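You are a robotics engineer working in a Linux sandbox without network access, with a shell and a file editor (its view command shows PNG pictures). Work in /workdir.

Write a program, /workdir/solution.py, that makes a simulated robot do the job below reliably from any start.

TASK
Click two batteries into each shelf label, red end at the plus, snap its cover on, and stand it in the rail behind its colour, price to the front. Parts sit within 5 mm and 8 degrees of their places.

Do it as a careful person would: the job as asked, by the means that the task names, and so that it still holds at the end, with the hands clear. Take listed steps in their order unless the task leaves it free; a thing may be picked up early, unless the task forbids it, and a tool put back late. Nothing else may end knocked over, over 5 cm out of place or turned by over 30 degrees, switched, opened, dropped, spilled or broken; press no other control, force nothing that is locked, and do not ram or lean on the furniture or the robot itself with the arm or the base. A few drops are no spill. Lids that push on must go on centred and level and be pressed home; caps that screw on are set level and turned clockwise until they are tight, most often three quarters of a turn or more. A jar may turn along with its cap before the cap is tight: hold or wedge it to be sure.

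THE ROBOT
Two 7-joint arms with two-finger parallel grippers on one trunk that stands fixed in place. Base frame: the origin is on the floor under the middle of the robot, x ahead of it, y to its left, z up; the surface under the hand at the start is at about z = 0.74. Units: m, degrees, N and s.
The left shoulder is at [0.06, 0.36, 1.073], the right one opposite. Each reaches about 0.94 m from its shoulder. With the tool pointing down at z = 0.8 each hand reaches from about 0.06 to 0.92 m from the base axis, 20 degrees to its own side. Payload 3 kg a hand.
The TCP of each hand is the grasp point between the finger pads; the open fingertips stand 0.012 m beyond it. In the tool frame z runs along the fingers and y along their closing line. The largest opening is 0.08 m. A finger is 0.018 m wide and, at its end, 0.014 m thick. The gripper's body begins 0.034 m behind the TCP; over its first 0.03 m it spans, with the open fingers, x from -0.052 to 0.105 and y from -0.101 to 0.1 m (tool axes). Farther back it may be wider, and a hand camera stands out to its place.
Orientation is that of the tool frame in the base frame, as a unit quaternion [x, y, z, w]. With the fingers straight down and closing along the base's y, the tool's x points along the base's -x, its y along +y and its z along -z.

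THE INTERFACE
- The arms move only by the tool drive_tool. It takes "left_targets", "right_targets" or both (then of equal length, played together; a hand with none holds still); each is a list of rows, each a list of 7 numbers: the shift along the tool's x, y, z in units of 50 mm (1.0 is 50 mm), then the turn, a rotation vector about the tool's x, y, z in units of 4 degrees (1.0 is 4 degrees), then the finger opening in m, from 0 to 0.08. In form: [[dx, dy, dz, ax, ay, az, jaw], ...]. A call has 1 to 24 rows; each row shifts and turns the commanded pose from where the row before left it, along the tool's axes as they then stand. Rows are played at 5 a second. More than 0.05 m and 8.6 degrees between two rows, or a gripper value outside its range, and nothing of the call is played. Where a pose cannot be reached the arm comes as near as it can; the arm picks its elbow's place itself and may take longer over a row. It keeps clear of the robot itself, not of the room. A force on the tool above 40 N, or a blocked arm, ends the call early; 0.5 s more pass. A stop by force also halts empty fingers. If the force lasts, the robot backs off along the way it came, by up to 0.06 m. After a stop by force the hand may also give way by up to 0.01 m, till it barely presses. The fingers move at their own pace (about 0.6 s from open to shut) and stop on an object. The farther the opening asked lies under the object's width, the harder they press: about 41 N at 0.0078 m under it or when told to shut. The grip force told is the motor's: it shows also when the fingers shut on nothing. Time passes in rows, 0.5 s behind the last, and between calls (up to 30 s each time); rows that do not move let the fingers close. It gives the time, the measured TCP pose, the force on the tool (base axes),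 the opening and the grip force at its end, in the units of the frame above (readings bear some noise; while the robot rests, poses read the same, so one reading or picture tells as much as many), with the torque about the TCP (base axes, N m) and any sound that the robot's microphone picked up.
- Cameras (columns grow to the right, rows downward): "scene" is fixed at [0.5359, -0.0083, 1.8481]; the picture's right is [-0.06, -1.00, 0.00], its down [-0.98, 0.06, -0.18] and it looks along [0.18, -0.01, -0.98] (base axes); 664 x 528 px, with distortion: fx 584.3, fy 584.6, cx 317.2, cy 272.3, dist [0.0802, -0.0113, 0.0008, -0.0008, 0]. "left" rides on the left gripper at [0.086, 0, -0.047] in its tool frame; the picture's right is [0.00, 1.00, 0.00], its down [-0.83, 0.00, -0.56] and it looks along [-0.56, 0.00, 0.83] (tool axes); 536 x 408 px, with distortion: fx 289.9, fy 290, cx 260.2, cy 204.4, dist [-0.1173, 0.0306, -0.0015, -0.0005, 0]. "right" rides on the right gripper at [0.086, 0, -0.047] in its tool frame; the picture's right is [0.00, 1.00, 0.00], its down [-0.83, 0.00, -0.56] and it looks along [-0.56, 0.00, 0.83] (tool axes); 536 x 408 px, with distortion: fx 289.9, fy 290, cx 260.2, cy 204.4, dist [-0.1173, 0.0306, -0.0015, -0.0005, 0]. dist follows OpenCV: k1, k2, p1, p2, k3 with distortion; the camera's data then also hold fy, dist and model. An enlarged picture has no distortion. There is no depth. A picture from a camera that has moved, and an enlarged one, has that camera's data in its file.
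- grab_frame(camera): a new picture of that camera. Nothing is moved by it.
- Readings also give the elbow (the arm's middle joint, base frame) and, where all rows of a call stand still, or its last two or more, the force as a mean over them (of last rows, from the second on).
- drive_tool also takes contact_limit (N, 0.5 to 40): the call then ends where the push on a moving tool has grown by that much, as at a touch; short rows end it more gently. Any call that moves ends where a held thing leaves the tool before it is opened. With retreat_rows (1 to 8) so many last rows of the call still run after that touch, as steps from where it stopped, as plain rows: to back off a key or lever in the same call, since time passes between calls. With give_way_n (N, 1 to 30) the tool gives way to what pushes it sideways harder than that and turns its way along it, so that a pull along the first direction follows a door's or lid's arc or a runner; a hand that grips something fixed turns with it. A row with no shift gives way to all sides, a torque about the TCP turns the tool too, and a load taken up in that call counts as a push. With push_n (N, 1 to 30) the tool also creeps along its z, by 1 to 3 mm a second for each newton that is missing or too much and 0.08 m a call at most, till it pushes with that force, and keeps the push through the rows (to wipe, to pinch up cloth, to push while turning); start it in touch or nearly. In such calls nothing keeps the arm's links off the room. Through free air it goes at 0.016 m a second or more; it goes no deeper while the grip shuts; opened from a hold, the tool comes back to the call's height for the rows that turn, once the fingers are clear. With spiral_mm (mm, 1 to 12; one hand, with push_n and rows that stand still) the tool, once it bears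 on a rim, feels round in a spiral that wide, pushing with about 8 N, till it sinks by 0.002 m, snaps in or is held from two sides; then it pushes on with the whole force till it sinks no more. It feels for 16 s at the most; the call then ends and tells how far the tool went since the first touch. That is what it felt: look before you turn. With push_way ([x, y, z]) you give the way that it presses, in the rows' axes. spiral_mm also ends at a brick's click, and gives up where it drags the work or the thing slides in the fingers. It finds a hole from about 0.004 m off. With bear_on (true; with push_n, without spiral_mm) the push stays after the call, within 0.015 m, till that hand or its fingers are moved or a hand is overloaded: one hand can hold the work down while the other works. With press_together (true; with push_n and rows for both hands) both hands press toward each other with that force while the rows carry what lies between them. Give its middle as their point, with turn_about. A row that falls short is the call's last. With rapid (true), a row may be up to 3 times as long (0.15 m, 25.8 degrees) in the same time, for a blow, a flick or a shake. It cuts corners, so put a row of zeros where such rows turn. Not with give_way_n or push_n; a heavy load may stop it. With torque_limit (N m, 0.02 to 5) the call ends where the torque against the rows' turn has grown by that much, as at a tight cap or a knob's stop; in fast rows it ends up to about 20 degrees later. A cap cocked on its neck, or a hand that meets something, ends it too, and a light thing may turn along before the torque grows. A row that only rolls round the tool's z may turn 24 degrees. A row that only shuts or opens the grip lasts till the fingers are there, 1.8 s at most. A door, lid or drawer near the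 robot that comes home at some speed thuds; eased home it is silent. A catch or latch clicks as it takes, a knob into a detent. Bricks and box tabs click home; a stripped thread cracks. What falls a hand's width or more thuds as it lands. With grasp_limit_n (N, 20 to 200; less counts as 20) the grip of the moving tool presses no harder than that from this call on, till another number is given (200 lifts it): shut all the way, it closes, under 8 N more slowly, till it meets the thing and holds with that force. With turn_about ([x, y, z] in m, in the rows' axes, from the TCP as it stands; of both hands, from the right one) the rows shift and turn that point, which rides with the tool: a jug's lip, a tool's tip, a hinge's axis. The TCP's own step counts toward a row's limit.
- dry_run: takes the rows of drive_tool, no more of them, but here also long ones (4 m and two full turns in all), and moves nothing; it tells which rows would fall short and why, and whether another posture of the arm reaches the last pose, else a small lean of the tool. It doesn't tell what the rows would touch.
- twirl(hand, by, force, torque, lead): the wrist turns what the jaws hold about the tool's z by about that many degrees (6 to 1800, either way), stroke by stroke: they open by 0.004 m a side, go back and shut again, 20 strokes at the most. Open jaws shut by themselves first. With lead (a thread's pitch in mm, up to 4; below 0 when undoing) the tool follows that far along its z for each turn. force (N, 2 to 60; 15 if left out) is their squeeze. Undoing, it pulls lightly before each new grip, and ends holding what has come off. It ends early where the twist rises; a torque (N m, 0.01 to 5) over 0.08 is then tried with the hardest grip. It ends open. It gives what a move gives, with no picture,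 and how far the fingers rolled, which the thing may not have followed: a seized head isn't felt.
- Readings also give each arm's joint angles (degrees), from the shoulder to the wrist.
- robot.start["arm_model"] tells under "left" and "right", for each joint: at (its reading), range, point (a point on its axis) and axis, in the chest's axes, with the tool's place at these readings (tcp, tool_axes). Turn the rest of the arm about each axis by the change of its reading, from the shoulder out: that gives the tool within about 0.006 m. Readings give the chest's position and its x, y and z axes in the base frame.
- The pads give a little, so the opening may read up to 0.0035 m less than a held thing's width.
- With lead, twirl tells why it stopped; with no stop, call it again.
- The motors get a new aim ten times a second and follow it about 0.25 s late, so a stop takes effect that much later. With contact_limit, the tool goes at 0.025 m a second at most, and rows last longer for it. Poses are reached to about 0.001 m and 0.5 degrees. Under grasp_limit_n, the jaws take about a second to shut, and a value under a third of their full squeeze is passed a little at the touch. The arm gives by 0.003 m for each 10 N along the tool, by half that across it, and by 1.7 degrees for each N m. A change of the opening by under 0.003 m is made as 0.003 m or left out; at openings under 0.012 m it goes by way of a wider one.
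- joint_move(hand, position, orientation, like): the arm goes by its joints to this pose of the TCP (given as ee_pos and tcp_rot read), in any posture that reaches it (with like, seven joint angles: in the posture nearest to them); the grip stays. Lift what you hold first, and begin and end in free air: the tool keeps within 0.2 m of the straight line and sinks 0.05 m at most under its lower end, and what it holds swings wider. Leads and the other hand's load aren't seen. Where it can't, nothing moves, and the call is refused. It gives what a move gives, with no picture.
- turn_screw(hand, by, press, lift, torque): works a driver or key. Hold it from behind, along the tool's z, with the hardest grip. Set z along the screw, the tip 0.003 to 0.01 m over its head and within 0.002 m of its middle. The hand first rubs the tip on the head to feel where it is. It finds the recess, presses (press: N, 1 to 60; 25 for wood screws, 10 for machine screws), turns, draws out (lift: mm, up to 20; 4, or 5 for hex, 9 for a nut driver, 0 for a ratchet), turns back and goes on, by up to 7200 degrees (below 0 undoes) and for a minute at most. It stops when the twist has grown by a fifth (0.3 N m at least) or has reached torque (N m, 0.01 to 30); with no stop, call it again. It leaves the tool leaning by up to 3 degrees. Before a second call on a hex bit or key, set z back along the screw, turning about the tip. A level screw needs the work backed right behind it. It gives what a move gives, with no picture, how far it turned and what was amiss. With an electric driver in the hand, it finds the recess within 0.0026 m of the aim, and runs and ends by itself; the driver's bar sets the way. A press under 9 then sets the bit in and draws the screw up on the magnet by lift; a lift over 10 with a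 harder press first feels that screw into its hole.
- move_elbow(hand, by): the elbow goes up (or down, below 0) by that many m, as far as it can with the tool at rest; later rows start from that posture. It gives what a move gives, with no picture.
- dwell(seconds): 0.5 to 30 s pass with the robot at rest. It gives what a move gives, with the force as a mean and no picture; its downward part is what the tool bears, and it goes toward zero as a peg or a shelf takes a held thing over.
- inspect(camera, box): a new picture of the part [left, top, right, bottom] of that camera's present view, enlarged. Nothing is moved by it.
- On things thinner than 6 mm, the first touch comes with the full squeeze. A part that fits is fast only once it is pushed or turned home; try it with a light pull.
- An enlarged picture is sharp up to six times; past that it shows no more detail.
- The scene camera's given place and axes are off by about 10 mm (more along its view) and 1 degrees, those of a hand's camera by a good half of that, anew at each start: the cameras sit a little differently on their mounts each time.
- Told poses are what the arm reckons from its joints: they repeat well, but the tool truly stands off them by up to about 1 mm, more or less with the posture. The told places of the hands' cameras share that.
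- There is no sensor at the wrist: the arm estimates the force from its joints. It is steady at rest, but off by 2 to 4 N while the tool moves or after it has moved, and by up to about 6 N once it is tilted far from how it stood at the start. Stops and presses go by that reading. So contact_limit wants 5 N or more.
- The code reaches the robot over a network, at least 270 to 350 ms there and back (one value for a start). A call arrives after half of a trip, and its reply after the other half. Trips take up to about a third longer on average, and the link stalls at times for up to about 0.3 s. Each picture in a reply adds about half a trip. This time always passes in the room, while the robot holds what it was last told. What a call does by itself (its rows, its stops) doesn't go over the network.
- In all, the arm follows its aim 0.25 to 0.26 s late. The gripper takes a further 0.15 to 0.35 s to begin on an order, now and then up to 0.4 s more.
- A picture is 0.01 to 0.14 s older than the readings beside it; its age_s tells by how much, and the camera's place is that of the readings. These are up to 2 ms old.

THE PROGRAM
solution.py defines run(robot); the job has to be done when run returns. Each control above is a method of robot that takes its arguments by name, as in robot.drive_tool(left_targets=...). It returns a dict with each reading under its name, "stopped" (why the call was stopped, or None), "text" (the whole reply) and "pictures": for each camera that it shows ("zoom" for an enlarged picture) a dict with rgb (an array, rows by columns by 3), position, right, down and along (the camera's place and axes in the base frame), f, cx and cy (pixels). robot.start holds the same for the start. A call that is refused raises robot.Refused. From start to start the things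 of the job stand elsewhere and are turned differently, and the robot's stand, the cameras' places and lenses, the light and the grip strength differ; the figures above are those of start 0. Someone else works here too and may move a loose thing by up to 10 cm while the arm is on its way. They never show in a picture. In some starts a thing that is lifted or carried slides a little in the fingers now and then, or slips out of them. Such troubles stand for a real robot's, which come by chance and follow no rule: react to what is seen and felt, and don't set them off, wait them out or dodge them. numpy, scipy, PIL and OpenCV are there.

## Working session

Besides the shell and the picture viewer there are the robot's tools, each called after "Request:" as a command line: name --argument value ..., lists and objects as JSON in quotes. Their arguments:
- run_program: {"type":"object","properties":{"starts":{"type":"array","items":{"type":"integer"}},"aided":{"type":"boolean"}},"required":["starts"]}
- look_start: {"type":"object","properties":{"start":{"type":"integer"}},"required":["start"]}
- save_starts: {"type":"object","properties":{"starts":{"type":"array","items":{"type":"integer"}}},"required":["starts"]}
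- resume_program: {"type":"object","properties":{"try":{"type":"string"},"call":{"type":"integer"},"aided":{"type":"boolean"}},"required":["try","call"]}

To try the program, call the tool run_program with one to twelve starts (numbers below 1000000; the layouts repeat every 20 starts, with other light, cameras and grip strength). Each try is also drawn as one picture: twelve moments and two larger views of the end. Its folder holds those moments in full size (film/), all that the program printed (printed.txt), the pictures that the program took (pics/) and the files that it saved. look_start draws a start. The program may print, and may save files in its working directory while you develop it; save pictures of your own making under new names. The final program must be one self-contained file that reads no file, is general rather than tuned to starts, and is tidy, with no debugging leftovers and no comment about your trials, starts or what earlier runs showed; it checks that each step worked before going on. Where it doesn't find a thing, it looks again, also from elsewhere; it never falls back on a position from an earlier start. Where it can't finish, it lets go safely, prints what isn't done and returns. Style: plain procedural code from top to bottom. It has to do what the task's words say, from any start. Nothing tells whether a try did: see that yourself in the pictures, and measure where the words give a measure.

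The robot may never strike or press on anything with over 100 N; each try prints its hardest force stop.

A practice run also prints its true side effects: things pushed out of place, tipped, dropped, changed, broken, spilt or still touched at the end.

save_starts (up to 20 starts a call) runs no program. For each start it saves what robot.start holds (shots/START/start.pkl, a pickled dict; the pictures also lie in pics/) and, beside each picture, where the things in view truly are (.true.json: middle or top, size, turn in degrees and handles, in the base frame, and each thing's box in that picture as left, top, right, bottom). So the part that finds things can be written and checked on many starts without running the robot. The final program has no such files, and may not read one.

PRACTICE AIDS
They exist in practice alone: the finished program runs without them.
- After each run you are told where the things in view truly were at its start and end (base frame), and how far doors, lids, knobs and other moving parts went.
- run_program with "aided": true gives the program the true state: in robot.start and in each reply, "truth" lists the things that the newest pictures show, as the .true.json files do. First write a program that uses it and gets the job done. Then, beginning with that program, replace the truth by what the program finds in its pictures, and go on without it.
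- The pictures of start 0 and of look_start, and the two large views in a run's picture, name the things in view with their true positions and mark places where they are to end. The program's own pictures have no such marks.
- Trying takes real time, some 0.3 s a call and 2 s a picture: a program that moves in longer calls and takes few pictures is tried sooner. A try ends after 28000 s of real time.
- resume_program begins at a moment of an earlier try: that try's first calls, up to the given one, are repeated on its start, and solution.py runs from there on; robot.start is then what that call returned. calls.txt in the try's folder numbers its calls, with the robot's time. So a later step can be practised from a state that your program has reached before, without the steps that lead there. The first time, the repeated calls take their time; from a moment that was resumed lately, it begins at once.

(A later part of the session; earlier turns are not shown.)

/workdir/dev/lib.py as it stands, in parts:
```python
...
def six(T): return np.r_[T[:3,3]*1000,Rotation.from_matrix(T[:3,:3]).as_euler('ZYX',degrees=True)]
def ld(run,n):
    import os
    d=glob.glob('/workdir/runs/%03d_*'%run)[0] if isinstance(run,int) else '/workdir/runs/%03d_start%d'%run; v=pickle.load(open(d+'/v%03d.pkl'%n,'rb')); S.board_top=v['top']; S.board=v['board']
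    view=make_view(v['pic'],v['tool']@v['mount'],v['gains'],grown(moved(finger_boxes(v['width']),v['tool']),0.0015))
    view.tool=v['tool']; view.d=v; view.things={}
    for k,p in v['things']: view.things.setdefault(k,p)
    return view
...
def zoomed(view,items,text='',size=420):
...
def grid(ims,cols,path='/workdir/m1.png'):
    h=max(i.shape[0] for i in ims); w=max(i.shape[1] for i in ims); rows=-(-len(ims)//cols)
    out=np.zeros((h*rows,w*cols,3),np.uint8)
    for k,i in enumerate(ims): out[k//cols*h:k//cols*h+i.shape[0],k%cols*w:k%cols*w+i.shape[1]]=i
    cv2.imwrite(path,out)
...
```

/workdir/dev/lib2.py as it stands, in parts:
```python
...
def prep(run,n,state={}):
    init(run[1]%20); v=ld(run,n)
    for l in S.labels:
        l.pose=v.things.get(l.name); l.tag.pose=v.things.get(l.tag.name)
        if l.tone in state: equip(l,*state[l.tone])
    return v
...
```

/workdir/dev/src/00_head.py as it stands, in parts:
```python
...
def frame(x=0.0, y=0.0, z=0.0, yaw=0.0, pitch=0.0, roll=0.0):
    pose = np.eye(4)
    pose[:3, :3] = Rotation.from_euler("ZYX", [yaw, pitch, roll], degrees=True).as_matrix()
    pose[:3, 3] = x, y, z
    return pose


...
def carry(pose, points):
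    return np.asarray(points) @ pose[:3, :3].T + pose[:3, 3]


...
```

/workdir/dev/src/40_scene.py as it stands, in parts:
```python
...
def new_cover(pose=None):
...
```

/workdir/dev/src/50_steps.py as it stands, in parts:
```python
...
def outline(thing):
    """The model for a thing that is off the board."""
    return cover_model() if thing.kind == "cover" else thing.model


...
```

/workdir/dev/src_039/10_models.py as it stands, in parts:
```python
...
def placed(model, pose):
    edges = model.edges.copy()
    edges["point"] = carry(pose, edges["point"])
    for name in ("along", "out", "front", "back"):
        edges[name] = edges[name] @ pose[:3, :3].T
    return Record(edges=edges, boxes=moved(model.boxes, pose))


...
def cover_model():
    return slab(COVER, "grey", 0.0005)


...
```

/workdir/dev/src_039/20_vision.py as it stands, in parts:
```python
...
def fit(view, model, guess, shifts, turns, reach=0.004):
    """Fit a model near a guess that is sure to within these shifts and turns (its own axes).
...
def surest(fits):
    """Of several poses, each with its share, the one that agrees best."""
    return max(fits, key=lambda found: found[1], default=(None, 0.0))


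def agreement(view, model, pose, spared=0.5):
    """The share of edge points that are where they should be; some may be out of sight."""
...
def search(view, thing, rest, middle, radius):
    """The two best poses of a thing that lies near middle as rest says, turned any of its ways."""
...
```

```bash
cd /workdir; cat dev/hooks.py; cat dev/lib.py dev/lib2.py dev/ed.py dev/res.py dev/lg.sh
```

```text
# ================================================================ DEV HOOKS
import warnings as _w; _w.simplefilter('ignore')
import pickle as _pk, time as _tm, traceback as _tb
np.set_printoptions(precision=1, suppress=True, linewidth=200)
_D = Record(n=0, truth=[], t=0, pic=None, calls=0, sounds=[], drops=0)
def _six(T): return np.r_[T[:3,3]*1000, Rotation.from_matrix(T[:3,:3]).as_euler('ZYX', degrees=True)]
_logf = open('log.txt', 'w')
def _log(*a):
    print('[%d %.0fs]' % (_D.calls, _D.t), *a, file=_logf, flush=True)
_rng = None
def _inject(r, kw):
    global _rng
    if not INJECT.get('most'): return
    if _rng is None: _rng = np.random.default_rng(int(abs(r.start['right_ee_pos'][0] * 1e4 + r.start['pictures']['left']['rgb'].sum() % 1000)) + INJECT.get('seed', 0))
    for h in S.hands:
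        rows = kw.get(h.name + '_targets')
        if not rows or not h.load or not getattr(_D, 'travelling', 0) or len(rows) < 5 or _D.drops >= INJECT.get('most', 0): continue
        kind = h.load.kind + ('-' + h.name if h.load.kind == 'label' and h.load.covered else '')
        if _rng.random() < INJECT.get(kind, 0):
            k = int(_rng.integers(1, min(len(rows) - 2, 21))); _D.drops += 1
            r.drive_tool(**{h.name + '_targets': rows[:k] + [x[:6] + [min(0.08, h.span + 0.014)] for x in rows[k:k + 3]]})
            out = dict(r.drive_tool(**{h.name + '_targets': [[0] * 7]}, grasp_limit_n=20)); out['stopped'] = 'INJECTED'
            _log('!! INJECT', kind, 'row', k, 'of', len(rows), np.array(out[h.name + '_ee_pos']) * 1000); print('INJECT', kind)
            return out
class _Robot:
    def __init__(s, r): s._r = r; s.start = r.start; s.Refused = r.Refused
    def __getattr__(s, k):
        f = getattr(s._r, k)
        def g(**kw):
            try: r = (k == 'drive_tool' and _inject(s._r, kw)) or f(**kw)
            except s.Refused as e: _log('!! REFUSED', k, str(e)[:300]); print('REFUSED', k); raise
            _D.calls += 1; _D.t = r.get('time', _D.t)
            if r.get('pictures'): _D.truth = r.get('truth', []); _D.pic = r['pictures']
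            extra = [l[:260] for l in r['text'].split('\n') if l and not l.startswith(('left_', 'right_', 'left joints', 'right joints', 'chest', 'time', 'stops so'))]
            if k != 'grab_frame' and (extra or r.get('stopped') or k != 'drive_tool'): _log('  *', k, [x for x in kw if 'targets' in x], r.get('stopped'), extra)
            return r
        return g
_TN = {'battery': 'battery', 'cover': 'battery cover'}
def _vs(thing):
    if thing.pose is None: return 'none'
    name = _TN.get(thing.name, 'shelf label' if 'label' in thing.name else 'label rail')
    c = carry(thing.pose, (0, 0, 0.007 if thing.name == 'cover' else 0))
    if name == 'shelf label': c = carry(thing.pose, (0, 0, 0.0075))
    if name == 'label rail': c = carry(thing.pose, (POCKET_X, {'pink': -0.095, 'yellow': 0, 'teal': 0.095}[thing.tone], 0.001))
    ts = [t for t in _D.truth if t['name'] == name]
    if not ts: return str(_six(thing.pose))
    t = min(ts, key=lambda t: norm(np.array(t['centre']) - c))
    return '%s err %s trueyaw %s tilt %s' % (_six(thing.pose), (c - t['centre']) * 1000, t['yaw'], t['tilt'])
def _wrap(name, after=None, before=None):
    f = globals()[name]
    def g(*a, **k):
        if before: before(*a, **k)
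        r = f(*a, **k)
        if after: after(r, *a, **k)
        return r
    globals()[name] = g
def _look(view, hand, *a):
    _D.n += 1
    _pk.dump(dict(pic=list(_D.pic.values())[0], tool=view.tool, mount=hand.mount, gains=hand.gains, width=hand.width, truth=_D.truth, top=S.board_top, board=getattr(S, 'board', None),
                  hand=hand.name, call=_D.calls, hold=hand.hold if hand.load else None, things=[(t.name, t.pose) for t in known_things()]), open('v%03d.pkl' % _D.n, 'wb'))
    _log('look', _D.n, hand.name, 'q', hand.joints.round())
_wrap('look', _look)
_fits = []
_wrap('fit', lambda r, *a, **k: _fits.append(round(float(r[1]), 2)))
_wrap('pick_up', lambda r, *a: _log('  way', r.hand.name, 'margin %.2f' % r.margin, 'grasp', _six(r.grasp.pose), 'seat', _six(r.seat)))
_wrap('sight', lambda r, v, t: _log('  sight', t.name, _vs(t), _fits[-5:]), lambda *a: _fits.clear())
_wrap('check_load', lambda r, h, v: _log('  load', h.load.name, 'change', _six(h.hold @ inv(_D.hold)), _vs(h.load), _fits[-4:], 'w', h.width), lambda h, v: (_fits.clear(), setattr(_D, 'hold', h.hold)))
_wrap('feel_to', lambda r, h, g, *a, **k: _log('  feel short %.1f' % (r * 1000), 'off', _six(inv(g) @ h.pose), 'F', h.push))
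_wrap('take', lambda r, h, t, *a: _log('  closed', h.name, t.name, h.width))
_wrap('calibrate', lambda r, h, v: _log('calibrated', h.name, _six(h.mount), 'level %.1f' % (h.level * 1000), _fits[-15:]))
_wrap('read_scene', lambda r, v: _log('scene board', (S.board * 1000).round().tolist(), *['\n      %s %s' % (t.name, _six(t.pose)[:4]) for t in known_things()]) if all(h.level for h in S.hands) else _log('scene', len(known_things())))
_wrap('drive', lambda r, h, *a, **k: _log('     press z %.1f F %.1f' % (h.pose[2, 3] * 1000, h.push)) if getattr(_D, 'press', 0) else None)
_wrap('press_home', lambda r, *a: setattr(_D, 'press', 0), lambda *a: setattr(_D, 'press', 1))
for _n in ('bring_part', 'take_by_the_head', 'lay_out', 'slide_clear', 'stand_in_rail', 'recover', 'survey', 'check_standing', 'look_closer'):
    _wrap(_n, None, lambda *a, _n=_n: _log('==', _n, getattr(a[0], 'name', '') if a else ''))
_wrap('fit', lambda r, *a, **k: setattr(_D, 'fit', r[0]))
_wrap('check_standing', lambda r, l: _log('  stands', _vs(l), 'rel', _six(inv(standing_pose(l)) @ _D.fit), _fits[-1:]))
_wrap('pass_on', None, lambda *a: _log('  pass', a[1].name, '->', a[2].name))
_wrap('take', None, lambda h, t, *a: _log('  take', _vs(t), _fits[-3:]) if S.left.load or S.right.load else None)
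_wrap('travel', lambda r, *a: setattr(_D, 'travelling', 0), lambda *a: setattr(_D, 'travelling', 1))
_wrap('recover', None, lambda *a: setattr(_D, 'travelling', 0))
_wrap('press_home', None, lambda *a: _log('  seat', _six(inv(_D.pi[3].pose @ _D.pi[4].seats[0]) @ _D.fit), _fits[-1:]))
_wrap('press_in', None, lambda *a: (setattr(_D, 'pi', a), _log('== press_in', a[2].name, a[3].name)))
_wrap('grip', lambda r, h, o: _log('  closed to', h.width) if o == 0 else None)
_D.last = []
def _stop(*a):
    if len(_D.last) >= 5 and len(set(_D.last[-5:])) == 1: raise RuntimeError('looping')
_wrap('survey', None, _stop)
_init = Setback.__init__
def _sb(s, *a):
    _init(s, *a); _log('!! SETBACK', *a, _fits[-6:]); _D.last += [a[0]] * (a[0] != 'the battery is not where it was')
Setback.__init__ = _sb
_run = run
def run(robot):
    t = _tm.process_time()
    try: _run(_Robot(robot))
    except Exception:
        _log(_tb.format_exc()); print(_tb.format_exc())
    print('calls', _D.calls, 'looks', _D.n, 'time', _D.t, 'cpu %.0f' % (_tm.process_time() - t))
_begin = begin
def begin(robot):
    if 'state' in INJECT:
        st = dict(robot.start); st['pictures'] = {n: robot.grab_frame(camera=n)['pictures'][n] for n in ('left', 'right')}
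        robot.start = st
    _begin(robot)
    if 'state' in INJECT:
        S.left.first_joints = np.array([2.7, -19.5, 3.5, 139.6, 1.4, 59.8, 5.1]); S.right.first_joints = np.array([14.0, 6.1, 5.4, 112.3, -0.7, 61.5, 19.7])
        for l in S.labels:
            if l.tone in INJECT['state']:
                s = INJECT['state'][l.tone]; equip(l, s[0], s[1]); l.done = len(s) > 2
        S.failed = [frame(), frame()]
        _w2 = globals()['work']
        def w():
            if not getattr(_D, 'tidied', 0): _D.tidied = 1; tidy_up()
            _w2()
        globals()['work'] = w
_wrap('swing', lambda r, h, *a, **k: _log('  swung', h.name, h.joints.round()))
import glob,sys,pickle,time
sys.path.insert(0,'/workdir/dev')
from mont import mont
for _f in sorted(glob.glob('/workdir/dev/src/*.py')): exec(compile(open(_f).read(),_f,'exec'))
np.set_printoptions(precision=2,suppress=True,linewidth=170)
def overlay(view,items,text=''):
    im=np.clip(255*(np.clip(view.rgb,0,255)/255)**0.8,0,255).astype(np.uint8)[:,:,::-1].copy()
    for model,pose in items:
        m=match_edges(view,model,pose,0.001)
        if m is None: continue
        ok=m.found&(np.abs(misfit(view,m,pose))<2.5)
        for p,o in zip(project(view,carry(pose,m.points)),ok):
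            cv2.circle(im,(int(p[0]*16),int(p[1]*16)),20,(0,255,0) if o else (0,0,255),-1,cv2.LINE_AA,4)
    cv2.putText(im,text,(4,16),0,0.55,(0,255,255),1,cv2.LINE_AA)
    return im
def toneimg(view):
    pal=np.array([[200,120,255],[0,230,255],[200,200,0],[0,0,255],[255,60,0],[70,70,70],[90,90,90],[60,130,60]])
    return np.clip(view.tones@pal,0,255).astype(np.uint8)
def six(T): return np.r_[T[:3,3]*1000,Rotation.from_matrix(T[:3,:3]).as_euler('ZYX',degrees=True)]
def ld(run,n):
    import os
    d=glob.glob('/workdir/runs/%03d_*'%run)[0] if isinstance(run,int) else '/workdir/runs/%03d_start%d'%run; v=pickle.load(open(d+'/v%03d.pkl'%n,'rb')); S.board_top=v['top']; S.board=v['board']
    view=make_view(v['pic'],v['tool']@v['mount'],v['gains'],grown(moved(finger_boxes(v['width']),v['tool']),0.0015))
    view.tool=v['tool']; view.d=v; view.things={}
    for k,p in v['things']: view.things.setdefault(k,p)
    return view
def crop(im,view,pts,pad=25,size=420):
    p=project(view,np.asarray(pts)); c=(p.min(0)+p.max(0))/2; r=(p.max(0)-p.min(0)).max()/2+pad
    M=np.array([[size/2/r,0,size/2-c[0]*size/2/r],[0,size/2/r,size/2-c[1]*size/2/r]])
    return cv2.warpAffine(im,M,(size,size),flags=cv2.INTER_CUBIC),M
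def zoomed(view,items,text='',size=420):
    im=np.clip(255*(np.clip(view.d['pic']['rgb'],0,255)/255)**0.8,0,255).astype(np.uint8)[:,:,::-1].copy()
    im,M=crop(im,view,np.vstack([carry(p,m.edges['point']) for m,p in items]),12,size)
    for model,pose in items:
        m=match_edges(view,model,pose,0.001)
        if m is None: continue
        ok=m.found&(np.abs(misfit(view,m,pose))<2.5)
        for p,o in zip(project(view,carry(pose,m.points))@M[:,:2].T+M[:,2],ok):
            cv2.circle(im,(int(p[0]*16),int(p[1]*16)),18,(0,255,0) if o else (0,0,255),-1,cv2.LINE_AA,4)
    cv2.putText(im,text,(4,16),0,0.55,(0,255,255),1,cv2.LINE_AA)
    return im

def raw(view,text='',w=536):
    im=np.clip(255*(np.clip(view.d['pic']['rgb'],0,255)/255)**0.8,0,255).astype(np.uint8)[:,:,::-1].copy()
    k=min(w/im.shape[1],w*408/536/im.shape[0]); im=cv2.resize(im,None,fx=k,fy=k,interpolation=cv2.INTER_AREA)
    out=np.zeros((int(w*408/536)+1,w+1,3),np.uint8); out[:im.shape[0],:im.shape[1]]=im
    cv2.putText(out,text,(4,16),0,0.55,(0,255,255),1,cv2.LINE_AA); return out
def grid(ims,cols,path='/workdir/m1.png'):
    h=max(i.shape[0] for i in ims); w=max(i.shape[1] for i in ims); rows=-(-len(ims)//cols)
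    out=np.zeros((h*rows,w*cols,3),np.uint8)
    for k,i in enumerate(ims): out[k//cols*h:k//cols*h+i.shape[0],k%cols*w:k%cols*w+i.shape[1]]=i
    cv2.imwrite(path,out)
def show(run,ns,cols=3,w=420,path='/workdir/m1.png'):
    grid([raw(ld(run,n),str(n),w) for n in ns],cols,path)
exec(open('lib.py').read())
class R: pass
def init(s):
    r=R(); r.start=pickle.load(open('/workdir/shots/%d/start.pkl'%s,'rb')); begin(r)
def offline(run,ns,ref,state={},cal=True):
    init(run[1]%20); views=[]
    for n in ns:
        v=ld(run,n); v.hand=getattr(S,v.d['hand']); v.hand.mount=v.d['mount']; views.append(v)
    if cal:
        for n in range(ref,ref+30):
            v=ld(run,n); getattr(S,v.d['hand']).mount=v.d['mount']
    else: S.board_top=0.748
    for v in views: v.camera=v.tool@v.hand.mount
    for l in S.labels:
        if l.tone in state: equip(l,*state[l.tone][:2]); l.done=state[l.tone][2]
    t=time.time(); find_board(views); read_scene(views)
    print(run,ns,'cal' if cal else 'raw','%.1fs'%(time.time()-t),S.orders[0] if len(S.orders)==1 else 'open','batt',len(S.batteries),'labels',[l.pose is not None for l in S.labels],'covers',[six(c.pose)[:4].round().tolist() for c in S.covers],'rail',six(S.labels[1].tag.pose)[:4])
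import re
def prep(run,n,state={}):
    init(run[1]%20); v=ld(run,n)
    for l in S.labels:
        l.pose=v.things.get(l.name); l.tag.pose=v.things.get(l.tag.name)
        if l.tone in state: equip(l,*state[l.tone])
    return v
def test(v,t):
    t0=time.time(); g=six(t.pose)
    try: sight(v,t); print(g,'->',six(t.pose),'%.2f %.1fs'%(agreement(v,t.model,t.pose),time.time()-t0))
    except Setback as e: print(g,e)
    name={'battery':'battery','cover':'battery cover'}.get(t.kind,'shelf label')
    tr=min([x for x in v.d['truth'] if x['name']==name],key=lambda x:norm(np.array(x['centre'])-t.pose[:3,3])); print('   truth',tr['centre'],tr['yaw'],tr['tilt'])
def near(v,k,xy): return min([p for kk,p in v.d['things'] if kk==k],key=lambda p:norm(p[:2,3]-xy))
def sub(p,*pairs):
    p='/workdir/dev/'+p; s=open(p).read()
    for a,b in zip(pairs[::2],pairs[1::2]):
        assert s.count(a)==1,(p,s.count(a),a); s=s.replace(a,b)
    open(p,'w').write(s)
def cut(p,start,end,new):
    p='/workdir/dev/'+p; s=open(p).read(); a=s.index(start); b=s.index(end,a+1) if end else len(s)
    open(p,'w').write(s[:a]+new+s[b:])
import sys,glob,re,json
for d in sorted(glob.glob('/workdir/runs/%03d_*'%int(sys.argv[1]))):
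    print(d.split('/')[-1], open(d+'/printed.txt').read().strip().replace('\n',' | ')[:600])
#!/bin/sh
# lg.sh run from to : compact log between call numbers
awk -v a=${2:-0} -v b=${3:-99999} '/^\[[0-9]+ /{n=substr($1,2)+0} n>=a && n<=b' /workdir/runs/$1/log.txt | grep -v "inspect\|press z\|feel short -\?0\.\|  way \|closed" | sed 's/  */ /g; s/\[ /[/g; s/ \]/]/g; s/ q \[.*//' | cut -c1-${W:-170}
```

```bash
cd /workdir/dev; grep -h "  load " ../runs/04[01]_*/log.txt ../runs/039_*/log.txt | sed 's/  */ /g' | awk '{print}' | grep -v battery | cut -c1-200 | awk 'NR<=60'; echo; grep -c "  load cover" ../runs/0[34]*/log.txt | awk -F: '{s+=$2} END {print s}'
```

```text
[49 136s] load yellow label change [ 0. -0.3 -0.4 0. -0.3 -0.2] [686.1 60.1 777.5 90. -0.3 0.3] err [ 0.1 -0.9 -0. ] trueyaw 180.0 tilt 1 [0.98] w 0.0582
[114 246s] load cover change [ 0.3 -0.2 -0.1 0.1 1. 0. ] [679. 48.7 788.8 89.3 0.8 -0.1] err [-0.1 -1.2 -0.2] trueyaw -1.0 tilt 0 [0.87] w 0.0586
[156 324s] load yellow label change [ 0.8 -0.1 1. 0.1 -0.3 -0.3] [ 823.8 -100.7 823.8 29.5 89.6 29.2] err [ 0.3 -0.6 -0.2] trueyaw 90.0 tilt 90 [0.99] w 0.059
[174 350s] load teal label change [ 0.2 -0.3 0.2 -0.1 -0. 0. ] [665.1 -20.2 778.7 89.9 -0.4 -0. ] err [ 0.1 -0.3 0.2] trueyaw 180.0 tilt 0 [0.98] w 0.0581
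[240 463s] load cover change [-0.4 -0.2 2.1 0. 2. -0. ] [662.4 -27.1 782.2 90.4 2.2 -0.2] err [ 0.4 -0.8 0.2] trueyaw 0.0 tilt 1 [0.84] w 0.0584
[281 540s] load teal label change [-0.1 -0.4 0.7 -0.1 0. 0.3] [ 824.4 -194.8 824.1 -104. 89.6 -104.2] err [-0.1 0.2 -0.9] trueyaw 90.0 tilt 91 [0.97] w 0.059
[299 567s] load pink label change [ 0.8 -0.2 0.1 0.1 -0.2 -0.1] [664.7 -20.4 777. 89.8 -0.4 -0.2] err [ 0.7 -0.4 0.5] trueyaw 179.0 tilt 0 [0.99] w 0.0581
[364 679s] load cover change [ 0.2 -0.4 -0.4 0.2 0. 0. ] [665.7 -28.4 788.2 89.1 -0.5 -0.3] err [ 0.7 -1.4 0.2] trueyaw 179.0 tilt 1 [0.92] w 0.0586
[404 750s] load pink label change [ 0.3 -0.3 0.9 0. 0.5 -0.1] [823.5 -4.4 825. 160.3 89.5 160.1] err [-0. -0.4 -1. ] trueyaw 90.0 tilt 90 [0.93] w 0.059
[48 119s] load yellow label change [-0.1 0.1 0.9 -0.1 -0.3 0.1] [659.4 32.9 776.9 89.8 0.1 0.1] err [ 0.5 -0.1 -1.6] trueyaw 180.0 tilt 0 [1.0] w 0.0582
[151 308s] load cover change [-0. 0. -1.1 0. 0.6 -0. ] [656.2 95.3 787.8 90.6 0.6 -0.4] err [ 0.1 -0.7 0.8] trueyaw 1.0 tilt 0 [0.88] w 0.0585
[193 388s] load yellow label change [ 0.4 0. 0.9 0.1 -0.1 -0.2] [822.3 -49.9 824. 65.9 89.8 65.7] err [-0.2 0.1 0. ] trueyaw 90.0 tilt 90 [0.97] w 0.0591
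[211 414s] load teal label change [ 0.5 0.1 0.2 -0. 0.2 0. ] [685.8 4.8 776.8 89.5 0.6 -0.3] err [-0.3 -0.1 0.3] trueyaw -180.0 tilt 0 [0.99] w 0.0582
[276 526s] load cover change [-0.2 0.1 -1.5 0. -2.4 0. ] [715.1 -39.5 789.6 -89.4 0.3 2.7] err [-0.3 0.4 0.6] trueyaw 1.0 tilt 1 [0.5, 0.33, 0.43, 0.49] w 0.0537
[316 601s] load teal label change [ 0.2 0. -0.3 0. 0.2 -0.2] [ 822.2 -145.8 825.3 69. 89.9 69.2] err [0.7 0.2 0.3] trueyaw 90.0 tilt 90 [0.98] w 0.0591
[334 628s] load pink label change [-0. 0. -0.8 -0. 0.1 -0. ] [664. -15.2 778.9 89.8 -0.1 -0.1] err [-0. -0.2 0.4] trueyaw -180.0 tilt 0 [0.99] w 0.0585
[399 743s] load cover change [-0.3 0.2 -0.4 -0.1 0.6 -0. ] [662.3 -21.2 787.5 90.1 0.5 0.1] err [-0.6 -0.2 -0.5] trueyaw 0.0 tilt 0 [0.91] w 0.0585
[439 817s] load pink label change [-0.6 0. 0.6 0.1 0.7 -0.1] [822.8 44.8 824.9 168.9 89.2 168.8] err [ 0.3 -0.2 -0.2] trueyaw 90.0 tilt 90 [0.95] w 0.0591
[49 144s] load yellow label change [ 0.2 0.3 0.7 -0. 0. -0.2] [475.1 41.7 776.8 90.5 0.4 -0.3] err [ 1.1 -0.3 0.3] trueyaw -179.0 tilt 1 [1.0] w 0.0751
[115 259s] load cover change [ 0.2 0.1 0.9 0.1 1.2 -0. ] [512. 68.6 785. 88. 1.2 -0.3] err [-1. -1.2 -1. ] trueyaw -2.0 tilt 0 [0.87] w 0.0585
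[155 338s] load yellow label change [ 0.8 0.1 1. 0. -0.2 -0.2] [ 624.5 -101.3 823.5 23.8 89.9 23.5] err [-0. -0.3 -1.5] trueyaw 91.0 tilt 90 [0.89] w 0.0588
[173 366s] load teal label change [-0.6 0.1 0.9 -0. 0.3 0.1] [489.8 -42. 777.1 90. 0.1 0.1] err [-0.2 -0. -1.4] trueyaw -180.0 tilt 0 [0.99] w 0.0581
[239 485s] load cover change [ 0.1 -0. 0.1 -0. -2.7 0. ] [526.7 -85.1 787.8 90.6 0. -2.2] err [-0.6 -0.1 -0.2] trueyaw 1.0 tilt 0 [0.5, 0.72, 0.51, 0.51] w 0.0536
[279 564s] load teal label change [ 0.2 -0.1 0.5 -0.1 -0.2 0.3] [ 625.8 -196.4 824.9 -43.5 89.6 -44.1] err [ 0.3 -0.3 -1.1] trueyaw 91.0 tilt 90 [0.87] w 0.0588
[298 597s] load pink label change [-0.1 0. -0.1 -0.1 -0.2 0.1] [ 490.8 -141.5 777.5 90.6 -0.1 -0. ] err [-0.2 -0.5 -1. ] trueyaw -180.0 tilt 0 [0.99] w 0.0585
[365 717s] load cover change [-0.3 0. -0.2 0. -1.8 -0. ] [ 525. -184.6 788.7 -90.4 0.1 1.6] err [-1.1 0.3 -0.3] trueyaw 0.0 tilt 0 [0.45, 0.53, 0.31, 0.28] w 0.0536
[405 796s] load pink label change [ 0.8 -0. 0.3 -0.1 0.2 0.1] [ 624.1 -6.8 825.1 -163.6 89.8 -164.2] err [-0.4 0.2 -0.9] trueyaw 91.0 tilt 90 [0.82] w 0.0592
[50 114s] load yellow label change [ 0.4 0. -0.4 0.2 -0.4 -0.1] [595.5 -94.9 779. 89.5 -0.2 0.3] err [ 0.5 -1. 0.5] trueyaw 179.0 tilt 0 [0.99] w 0.0581
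[116 225s] load cover change [ 0.6 -0. -0.4 0. 0.7 0.1] [ 597.1 -102.2 788.2 89.8 0.6 -0.2] err [ 0.1 -1.1 0.2] trueyaw -1.0 tilt 0 [0.88] w 0.0584
[158 304s] load yellow label change [-0.4 0. 1.1 -0.1 0.5 -0. ] [ 723.5 -249.4 824.5 157.5 89.6 157.7] err [-0. -0.4 -0.5] trueyaw 90.0 tilt 90 [0.95] w 0.0592
[176 330s] load teal label change [ 0.6 -0.1 -0.4 -0.1 -0.4 0.1] [ 574.9 -135.7 778.5 90.1 -0.5 -0.2] err [ 0.9 -0.7 1. ] trueyaw -180.0 tilt 0 [0.99] w 0.0581
[242 445s] load cover change [-0.4 -0.1 -0.2 -0.1 0.4 0.1] [ 610.5 -178.3 789.6 -89.6 0.3 -0.2] err [-0.5 -0.3 0.6] trueyaw -180.0 tilt 0 [0.46, 0.11, 0.49, 0.43] w 0.0536
[281 520s] load teal label change [-0.3 -0. 0.9 -0.1 0.3 0.1] [ 723.3 -344.7 824.5 -134.5 89.3 -134.5] err [-0.2 -0.7 0.5] trueyaw 90.0 tilt 91 [0.85] w 0.0592
[299 546s] load pink label change [ 0.9 -0.1 -0.4 0. -0.4 -0.1] [ 575.6 -135.6 780.1 89.8 -0.7 0.1] err [ 0.6 -0.7 0.6] trueyaw 180.0 tilt 1 [0.99] w 0.0581
[384 704s] load cover change [ 0.9 -0. 0.1 -0.1 0.4 0. ] [ 604.3 -179. 789.5 89. -0.2 0.3] err [-0.7 -0.1 0.5] trueyaw -1.0 tilt 0 [0.46, 0.28, 0.33, 0.35] w 0.0536
[424 781s] load pink label change [ 0.2 0.1 0.3 0.1 0.4 -0.2] [ 722.8 -155.7 825.7 169.8 89.5 169.5] err [ 0.3 -0.7 -0.4] trueyaw 90.0 tilt 90 [0.98] w 0.0592
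[49 123s] load yellow label change [ 1.3 -0.2 0.4 0.1 -0. -0.2] [599.5 23.9 777.7 89.6 -0.1 0.2] err [-0.5 -0.2 0.2] trueyaw 180.0 tilt 0 [0.98] w 0.0579
[115 235s] load cover change [-1.3 -0.2 -0.1 0. 0.3 0.1] [633. -18.8 787.2 -90.7 -0.3 -0.2] err [-0.9 0.2 0.2] trueyaw 180.0 tilt 0 [0.7, 0.4, 0.4, 0.55] w 0.0538
[158 315s] load yellow label change [-0.9 -0.1 0.3 -0. 0.2 -0.1] [ 723.7 -149.7 825.5 168.5 89.7 168.5] err [-0.8 0.3 0.4] trueyaw 90.0 tilt 90 [0.95] w 0.0589
[176 340s] load teal label change [-0.3 -0. -0.7 0. 0. 0. ] [579.9 -75. 779. 89.6 -0.2 0.2] err [-0.1 0. 0.5] trueyaw -180.0 tilt 0 [1.0] w 0.0582
[319 605s] load cover change [0. 0. 0. 0. 0. 0.] [ 612. -118. 787.8 -89.4 -0. 0.3] err [-1.1 0. 0.8] trueyaw 1.0 tilt 0 [0.51, 0.66, 0.53, 0.51] w 0.0538
[361 685s] load teal label change [ 0.1 -0.2 0.7 -0.1 0. 0. ] [ 723. -244.9 824.5 59.6 89.7 58.8] err [-0.5 0.2 -0.5] trueyaw 91.0 tilt 89 [0.81] w 0.0589
[379 712s] load pink label change [ 0.6 -0.1 2.7 0.1 -2.5 -0.1] [ 565.4 -135.1 776. 90. -2.8 0.2] err [-0.6 0.5 0.5] trueyaw 180.0 tilt 3 [1.0] w 0.0579
[469 876s] load cover change [ 0.1 -0.2 -0.6 0. 0.4 0.1] [ 599.9 -179.2 789.3 89.3 0.2 0.4] err [-1.1 -0.2 0.3] trueyaw -1.0 tilt 0 [0.75, 0.58, 0.56, 0.42] w 0.0538
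[510 954s] load pink label change [ 0.1 -0.3 0.6 -0.1 0.3 0.4] [ 721.4 -55.5 825.1 -115.8 89.4 -116.2] err [-0.1 -0.4 0.1] trueyaw 90.0 tilt 90 [0.97] w 0.0589
[49 125s] load yellow label change [-0. -0. 0.1 -0. -0.3 0.1] [665.7 24.8 778.9 90. -0.4 0. ] err [-0.3 -0.2 0.4] trueyaw -180.0 tilt 0 [1.0] w 0.0581
[117 250s] load cover change [-0.5 -0.1 -0.1 -0.1 0.8 0.2] [664.6 17.7 787.4 89.9 0.8 -0.2] err [ 0.6 -1.2 1.4] trueyaw 0.0 tilt 0 [0.88] w 0.0587
[160 334s] load yellow label change [-0.4 -0. 0.2 0. -0.1 -0. ] [ 821. -150.7 826.6 39.2 89.9 39.6] err [-0.5 -0.8 0.6] trueyaw 90.0 tilt 90 [1.0] w 0.059
[178 363s] load teal label change [ 0.8 0. 0.6 -0. 0.1 0. ] [665.6 -15.8 778.9 90.2 -0. -0. ] err [-0.4 -0.8 0.4] trueyaw -180.0 tilt 0 [1.0] w 0.0581
[244 485s] load cover change [ 1.2 -0.2 -2.8 0.9 -6.8 0.6] [700.2 -56.5 792.1 -91.2 -0.7 6.7] err [-0.6 -0.4 4. ] trueyaw 0.0 tilt 0 [0.45, 0.75, 0.55, 0.45] w 0.0536
[286 568s] load teal label change [ 0.1 -0.1 0.7 -0. 0.6 0. ] [ 820.2 -246. 825.3 -176.2 89.5 -176.1] err [-0.3 0. 0.2] trueyaw 90.0 tilt 90 [0.98] w 0.059
[304 597s] load pink label change [-0. 0. 0.7 -0. 0.6 0.1] [665. -15.3 777.9 89.7 0.5 -0.1] err [-0. -0.2 0.4] trueyaw 180.0 tilt 0 [1.0] w 0.058
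[370 720s] load cover change [ 0.2 -0.1 0.4 0.2 -0.2 0. ] [664.3 -23.2 787.6 89.2 -0.1 -0.3] err [ 0.3 -1.2 0.6] trueyaw -1.0 tilt 0 [0.86] w 0.0587
[413 804s] load pink label change [ 0.1 -0. 0.5 0.1 0.3 -0.1] [821.7 -56.8 826. 113.3 89.6 114. ] err [ 0.2 -0.9 -0.1] trueyaw 89.0 tilt 90 [0.99] w 0.059
[146 282s] load cover change [ 0.2 -0.2 -0.7 0. 0.7 -0.1] [525.8 121.8 787.9 101. 0.7 -0. ] err [-0.2 -0.2 -0.1] trueyaw 11.0 tilt 0 [0.86] w 0.0586
[187 359s] load yellow label change [-0.1 -0.3 1.1 -0. 0.3 0. ] [673.7 -49.9 824.5 154.2 89.6 153.9] err [ 0.2 0.2 -0.5] trueyaw 90.0 tilt 90 [0.95] w 0.059
[206 388s] load teal label change [ 0.3 -0.3 0.6 0. -0. -0. ] [490.2 -7. 778.5 90.1 0.2 0. ] err [0.2 0. 0. ] trueyaw -180.0 tilt 0 [1.0] w 0.075
[272 508s] load cover change [ 0.7 -0.6 -1.5 2.6 -5.9 2.8] [562.5 -17.7 788.8 -92.8 -2.9 5.8] err [-1.1 -1.3 1.8] trueyaw 0.0 tilt 0 [0.63, 0.68, 0.69, 0.53] w 0.0536
[317 598s] load cover change [0. 0. 0. 0. 0. 0.] [560. -15.8 787.9 -89.4 0.3 -0.3] err [-0.9 0.1 -0.1] trueyaw 1.0 tilt 1 [0.67, 0.69, 0.71, 0.55] w 0.0535
[358 677s] load teal label change [-0.2 -0.2 1.1 0.1 0.8 -0.3] [ 674.5 -144.3 824.4 164.3 89.1 164. ] err [-0. -0.3 -0.7] trueyaw 90.0 tilt 91 [0.9] w 0.059

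91
```

```bash
cd /workdir/dev; cat > t36.py <<'E'
exec(open('lib2.py').read())
v=prep((41,54),63); h=getattr(S,v.d['hand']); c=new_cover(); h.load=c; h.hold=v.d['hold']; h0=h.hold
model=placed(outline(c),h0)
p0,s0=fit(v,model,v.tool,(0.003,0.0003,0.001),(0.3,3,0.3)); print(six(inv(v.tool)@p0),s0,agreement(v,model,v.tool))
fs=[fit(v, model, v.tool @ frame(x, 0, z, pitch=pitch),(0.004, 0.001, 0.004), (3, 6, 3), 0.006) for x, z, pitch in product((-0.006, 0, 0.006), (0, 0.006), (-10, 0, 10))]
for p,s in fs: print(six(inv(v.tool)@p),round(s,2))
p1,s1=surest(fs)
grid([zoomed(v,[(model,p0)],'narrow',520),zoomed(v,[(model,p1)],'wide',520)],2)
E
python3 t36.py
```

```text
[-0.29 -0.13  0.07 -0.03 -2.56  0.02] 0.6578947368421053 0.5333333333333333
[-0.12 -0.   -0.16 -1.64 -2.86 -1.68] 0.69
[-0.32 -0.42  0.15  1.07 -2.41  0.99] 0.72
[-0.05 -0.53 -0.09  0.97 -2.08  1.04] 0.71
[-0.19  0.   -0.1  -1.6  -2.88 -1.58] 0.69
[-0.4  -0.37  0.21  1.05 -2.44  1.02] 0.72
[-0.41 -0.37  0.85 -0.19  0.36 -0.11] 0.63
[ 0.67 -0.64 -1.51  2.64 -5.94  2.81] 0.78
[-0.05 -0.54 -0.08  0.98 -2.18  0.94] 0.71
[-0.   -0.53 -0.12  0.98 -2.06  1.04] 0.71
[-0.33 -0.42  0.16  1.07 -2.46  0.96] 0.72
[-0.13 -0.51 -0.01  1.   -2.25  0.95] 0.72
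[-0.35 -0.39  0.81 -0.21  0.42 -0.16] 0.63
[-0.08 -0.52 -0.04  1.01 -2.26  0.93] 0.72
[ 0.02 -0.54 -0.13  0.99 -2.09  1.01] 0.7
[-0.2  -0.31  0.71 -0.08  0.62 -0.1 ] 0.63
[ 0.29  0.23 -0.09 -1.83 -2.74 -0.67] 0.68
[ 0.    0.02 -0.24 -1.66 -2.78 -1.71] 0.69
[-0.97 -0.19  3.47 -0.34  7.25 -0.35] 0.53
```

View /workdir/m1.png

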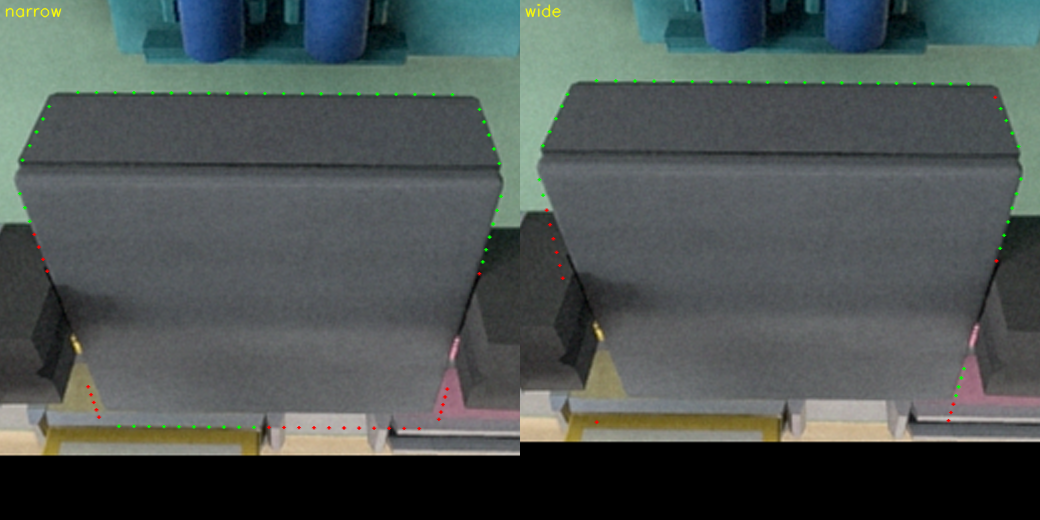

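```bash
cd /workdir/dev; cat > t37.py <<'E'
exec(open('lib2.py').read())
import os
from multiprocessing import Pool
cases=[]
for d in sorted(glob.glob('/workdir/runs/0[234]*')):
    run=int(os.path.basename(d)[:3]); st=int(d.split('start')[1])
    if run<24 or not os.path.exists(d+'/log.txt'): continue
    n=None
    for l in open(d+'/log.txt'):
        m=re.search(r'\] look (\d+)',l)
        if m: n=int(m.group(1))
        if '  load cover' in l and 'trueyaw' in l: cases.append((run,st,n))
print(len(cases))
def one(c):
    v=ld(c[:2],c[2]); h0=v.d['hold']; model=placed(cover_model(),h0)
    ts=[t for t in v.d['truth'] if t['name']=='battery cover']
    cen=lambda p: carry(p@h0,(0,0,0.007))
    t=min(ts,key=lambda t:norm(np.array(t['centre'])-cen(v.tool)))
    out={}
    def rec(k,p,s): out[k]=(six(inv(v.tool)@p),(cen(p)-t['centre'])*1000,np.degrees(np.arccos(min(1,abs((p@h0)[2,2])))),s)
    rec('none',v.tool,agreement(v,model,v.tool))
    rec('narrow',*fit(v,model,v.tool,(0.003,0.0003,0.001),(0.3,3,0.3)))
    rec('stiff',*fit(v,model,v.tool,(0.003,0.0003,0.001),(0.3,0.5,0.3)))
    rec('wide',*surest(fit(v, model, v.tool @ frame(x, 0, z, pitch=pitch),(0.004, 0.001, 0.004), (3, 6, 3), 0.006) for x, z, pitch in product((-0.006, 0, 0.006), (0, 0.006), (-10, 0, 10))))
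    return c,t['tilt'],out
with Pool(4) as p: res=p.map(one,cases)
pickle.dump(res,open('cov.pkl','wb'))
np.set_printoptions(precision=1)
for c,tilt,o in res:
    if o['narrow'][3]<0.8 or norm(o['none'][1])>2.5 or tilt>1:
        print(c,'tilt',tilt,*['| %s %.2f e%s t%.1f'%(k[:3],x[3],x[1],x[2]) for k,x in o.items()])
E
nproc; time python3 t37.py | sed 's/  */ /g; s/\[ /[/g; s/ \]/]/g'
```

```text
2
105
(28, 26, 93) tilt 1 | non 0.41 e[0.1 -0.4 -0.8] t0.4 | nar 0.59 e[-0.6 -0.5 0.3] t1.3 | sti 0.53 e[-0.2 -0.6 0.1] t0.5 | wid 0.73 e[-1.1 -0.5 3.8] t7.6
(28, 26, 111) tilt 1 | non 0.13 e[-1. 0.3 -0.6] t0.3 | nar 0.62 e[-0.6 0.4 0.8] t0.4 | sti 0.62 e[-0.5 0.3 0.8] t0.4 | wid 0.76 e[-1.3 0.1 4.3] t8.1
(28, 26, 146) tilt 1 | non 0.57 e[-0.8 0.5 -0.2] t0.4 | nar 0.63 e[-0.9 0.5 0.4] t0.4 | sti 0.62 e[-1.3 0.6 0.7] t0.4 | wid 0.66 e[-1.6 0.4 2.6] t4.7
(28, 27, 60) tilt 0 | non 0.18 e[0.2 0.3 -0.6] t0.1 | nar 0.38 e[-0.1 0.4 0.9] t2.1 | sti 0.40 e[-0.9 0.3 0.6] t0.3 | wid 0.44 e[0.1 0.6 1.] t2.5
(28, 27, 76) tilt 0 | non 0.67 e[0.3 -0.5 -0.4] t0.3 | nar 0.68 e[0.2 -0.7 -0.1] t0.6 | sti 0.67 e[0.4 -0.7 -0.2] t0.4 | wid 0.76 e[-0.3 -0.7 3.5] t8.0
(28, 27, 134) tilt 0 | non 0.63 e[-0.8 -0.1 0.4] t0.3 | nar 0.59 e[-1. -0.3 0.5] t0.9 | sti 0.61 e[-0.4 -0.3 0.2] t0.3 | wid 0.76 e[-1.1 -0.3 3.5] t7.3
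(28, 29, 46) tilt 1 | non 0.59 e[-0.3 -1.3 -0.1] t0.4 | nar 0.57 e[-0.1 -1.3 0.1] t1.0 | sti 0.56 e[0. -1.3 0.1] t0.6 | wid 0.71 e[-0.7 -1.2 3.5] t7.0
(30, 31, 169) tilt 1 | non 0.47 e[-1.9 0.4 -0.1] t0.4 | nar 0.68 e[-1.3 0.5 -0.2] t1.5 | sti 0.66 e[-1.2 0.4 -0.2] t0.9 | wid 0.68 e[-1.4 0.5 -0.2] t1.8
(30, 32, 110) tilt 0 | non 0.51 e[-1.1 0.6 0.6] t0.1 | nar 0.50 e[-0.5 0.5 0.4] t1.0 | sti 0.50 e[-0.7 0.5 0.3] t0.2 | wid 0.59 e[-0.8 0.3 2.7] t6.5
(30, 33, 75) tilt 0 | non 0.47 e[-0.2 0.1 -0.1] t0.2 | nar 0.58 e[0.1 -0.2 -0.4] t0.1 | sti 0.57 e[0.2 -0.2 -0.4] t0.1 | wid 0.62 e[-0.2 -0.5 -0.1] t0.2
(30, 33, 276) tilt 0 | non 0.62 e[-0.7 -0.3 -0.3] t0.0 | nar 0.71 e[-0.3 -0.5 -0.7] t0.1 | sti 0.70 e[-0.3 -0.5 -0.7] t0.1 | wid 0.73 e[-0.2 -0.6 -0.7] t0.2
(30, 34, 120) tilt 0 | non 0.61 e[1.5 -0.1 0.2] t0.4 | nar 0.73 e[0.9 -0.3 0.9] t0.1 | sti 0.73 e[1. -0.3 0.8] t0.2 | wid 0.75 e[0.8 -0.4 1.] t0.0
(30, 34, 184) tilt 0 | non 0.31 e[0.1 1.6 -0.6] t0.1 | nar 0.72 e[0.7 0.9 0.3] t0.3 | sti 0.71 e[0.8 0.9 0.2] t0.2 | wid 0.72 e[0.4 1. 0.4] t0.7
(33, 30, 86) tilt 0 | non 0.47 e[-0.6 0.6 0.] t0.3 | nar 0.71 e[-0.1 0.6 1.] t2.5 | sti 0.61 e[-0.9 0.6 1.7] t1.3 | wid 0.73 e[-0.1 0.5 1.] t2.6
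(33, 33, 54) tilt 1 | non 0.57 e[-0.7 0. 0.4] t0.2 | nar 0.57 e[-0.6 -0.1 0.5] t0.6 | sti 0.57 e[-0.3 0. 0.3] t0.0 | wid 0.61 e[-0.3 -0.2 0.3] t0.3
(33, 33, 191) tilt 0 | non 0.78 e[-1.1 -0.4 0.2] t0.2 | nar 0.78 e[-0.4 -0.4 -0.3] t0.7 | sti 0.78 e[-0.1 -0.4 -0.5] t0.4 | wid 0.78 e[-0.4 -0.4 -0.3] t0.8
(33, 35, 82) tilt 0 | non 0.13 e[0.5 0.1 2.7] t0.4 | nar 0.93 e[0.6 -0.4 1.] t1.5 | sti 0.93 e[0.5 0.2 0.5] t0.8 | wid 0.93 e[0.5 0.2 0.5] t1.1
(33, 35, 130) tilt 1 | non 0.31 e[-0.2 0.2 -0.5] t0.4 | nar 0.77 e[0.5 0.1 0.2] t0.7 | sti 0.78 e[0.6 0.1 0.2] t0.5 | wid 0.76 e[0.3 0.1 0.4] t1.0
(38, 36, 64) tilt 0 | non 0.33 e[-0.1 0.3 -1.3] t0.4 | nar 0.71 e[0.2 0.1 -0.4] t0.4 | sti 0.71 e[0.1 0.2 -0.3] t0.4 | wid 0.71 e[-0.1 0.1 -0.2] t0.3
(39, 39, 121) tilt 1 | non 0.25 e[-1.3 -0.5 0.1] t0.4 | nar 0.55 e[-1.2 -0.6 0.9] t1.0 | sti 0.58 e[-1.1 -0.7 0.9] t0.6 | wid 0.77 e[-1.3 -1. 1.5] t0.5
(39, 40, 77) tilt 0 | non 0.39 e[-1.2 -0.5 -0.1] t0.3 | nar 0.67 e[-0.5 -0.5 0.3] t0.6 | sti 0.68 e[0. -0.5 -0.2] t0.2 | wid 0.68 e[0.1 -0.5 -0.3] t0.3
(39, 42, 46) tilt 0 | non 0.25 e[-0.6 -0.4 -0.6] t0.3 | nar 0.71 e[0.6 -0.6 0.2] t2.3 | sti 0.49 e[0.1 -0.6 0.2] t0.4 | wid 0.72 e[0.5 -0.5 0.3] t2.3
(39, 43, 46) tilt 0 | non 0.62 e[-0.1 0.3 -0.6] t0.4 | nar 0.68 e[-0.1 0.3 -0.] t0.5 | sti 0.70 e[0.2 0.3 -0.3] t0.3 | wid 0.73 e[-0.3 0.4 2.2] t5.3
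(39, 44, 46) tilt 0 | non 0.67 e[-0.4 0.1 -0.3] t0.2 | nar 0.72 e[-0.2 -0.1 1.3] t4.8 | sti 0.67 e[-0.1 -0. -0.6] t0.3 | wid 0.73 e[-0.3 -0.1 1.4] t4.8
(39, 44, 72) tilt 0 | non 0.69 e[-0. 0.1 0.3] t0.3 | nar 0.76 e[0.3 -0.1 -0.2] t0.5 | sti 0.76 e[0.2 -0.1 -0.] t0.4 | wid 0.78 e[0.7 -0.1 -0.5] t1.0
(39, 45, 84) tilt 0 | non 0.63 e[1.9 0.4 0.] t0.3 | nar 0.67 e[2.2 0.3 0.3] t0.5 | sti 0.66 e[2.3 0.2 0.2] t0.3 | wid 0.74 e[1.8 0.2 2.4] t4.3
(39, 45, 102) tilt 0 | non 0.52 e[2.3 0.1 0.1] t0.3 | nar 0.64 e[1.3 -0. 0.5] t0.4 | sti 0.62 e[1.3 -0. 0.5] t0.3 | wid 0.64 e[1.2 0.1 0.5] t0.4
(39, 48, 46) tilt 0 | non 0.09 e[-0.2 -0.3 -1.2] t0.1 | nar 0.55 e[1.3 -0.4 -0.6] t3.3 | sti 0.51 e[0.6 -0.7 -1.] t0.2 | wid 0.67 e[0.1 -0.2 0.5] t3.5
(39, 48, 64) tilt 0 | non 0.36 e[0.5 -0.2 -0.4] t0.3 | nar 0.71 e[0.5 -0.7 1.] t3.9 | sti 0.51 e[0.5 -0.6 -0.3] t0.3 | wid 0.73 e[0.4 -0.8 1.1] t3.9
(40, 42, 61) tilt 1 | non 0.27 e[-0.8 0.3 -0.9] t0.5 | nar 0.72 e[-0.3 0.4 0.6] t2.8 | sti 0.68 e[-1. 0.4 1.1] t1.4 | wid 0.72 e[-0.3 0.4 0.7] t2.8
(40, 48, 46) tilt 0 | non 0.45 e[-0.9 -0.1 -0.1] t0.5 | nar 0.72 e[-0.6 -0.1 -0.2] t2.2 | sti 0.49 e[-1.3 -0.1 -0.] t0.3 | wid 0.72 e[-0.4 -0. -0.3] t2.4
(40, 48, 64) tilt 0 | non 0.45 e[-1.7 0.3 -0.5] t0.3 | nar 0.71 e[-1.1 0.3 -0.3] t1.6 | sti 0.64 e[-1.9 0.4 0.2] t0.7 | wid 0.71 e[-1.1 0.2 -0.4] t1.6
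(40, 51, 46) tilt 0 | non 0.47 e[-0.9 -0.3 0.4] t0.4 | nar 0.49 e[-0.5 -0.3 0.6] t0.3 | sti 0.49 e[-0.4 -0.3 0.5] t0.3 | wid 0.53 e[-0.2 0.2 1.9] t4.6
(40, 51, 71) tilt 0 | non 0.17 e[0.2 -0.1 0.7] t0.3 | nar 0.49 e[-0.7 -0.1 0.5] t0.3 | sti 0.53 e[-0.6 -0. 0.6] t0.2 | wid 0.53 e[-0.7 0.1 2.9] t6.5
(41, 46, 28) tilt 0 | non 0.41 e[-2.2 0.5 0.1] t0.3 | nar 0.73 e[-0.9 0.2 0.2] t0.4 | sti 0.73 e[-0.8 0.2 0.2] t0.3 | wid 0.73 e[-0.9 0.2 0.2] t0.4
(41, 46, 72) tilt 0 | non 0.55 e[-1.1 0. 0.8] t0.3 | nar 0.64 e[-0.6 -0. 1.7] t3.2 | sti 0.57 e[-0.5 -0. 0.6] t0.3 | wid 0.66 e[-0.7 0.4 1.9] t3.8
(41, 46, 98) tilt 0 | non 0.79 e[-0.9 -0. -0.3] t0.1 | nar 0.79 e[-1.1 -0.2 0.3] t0.5 | sti 0.79 e[-0.8 -0.1 0.1] t0.3 | wid 0.79 e[-0.8 -0.2 0.1] t0.5
(41, 52, 46) tilt 0 | non 0.50 e[-0.4 -0.1 1.2] t0.2 | nar 0.50 e[-0.3 -0.2 1.3] t0.3 | sti 0.50 e[-0.3 -0.2 1.3] t0.2 | wid 0.75 e[-0.6 -0.4 4.] t6.7
(41, 54, 63) tilt 0 | non 0.53 e[-1.3 -0.2 0.2] t0.2 | nar 0.66 e[-0.7 -0.4 0.1] t2.5 | sti 0.66 e[-1. -0.4 -0.6] t0.3 | wid 0.78 e[-1.1 -1.3 1.8] t6.5
(41, 54, 75) tilt 1 | non 0.57 e[-0.9 0.1 -0.1] t0.5 | nar 0.66 e[-0.8 -0.1 0.6] t2.0 | sti 0.61 e[-0.6 0. -0.6] t0.6 | wid 0.72 e[-0.7 -0.4 0.4] t2.1
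(41, 55, 46) tilt 0 | non 0.63 e[-0.7 -0.2 -0.4] t0.1 | nar 0.64 e[-0.6 -0.2 -0.6] t0.5 | sti 0.64 e[-0.3 -0.2 -0.8] t0.2 | wid 0.76 e[-0.7 -0.2 2.3] t7.5
(41, 68, 46) tilt 0 | non 0.62 e[-0.8 -0.4 -0.1] t0.4 | nar 0.74 e[-0.5 -0.4 0.7] t0.9 | sti 0.74 e[-0.7 -0.5 0.8] t0.5 | wid 0.73 e[-0.5 -0.4 0.7] t1.1
(41, 68, 64) tilt 0 | non 0.22 e[-0.3 -0.6 0.2] t0.1 | nar 0.68 e[0. -0.6 1.6] t2.0 | sti 0.65 e[-0.8 -0.7 2.2] t0.9 | wid 0.71 e[-0.2 -0.5 1.8] t2.1
real	0m24.329s
user	0m46.988s
sys	0m0.794s
```

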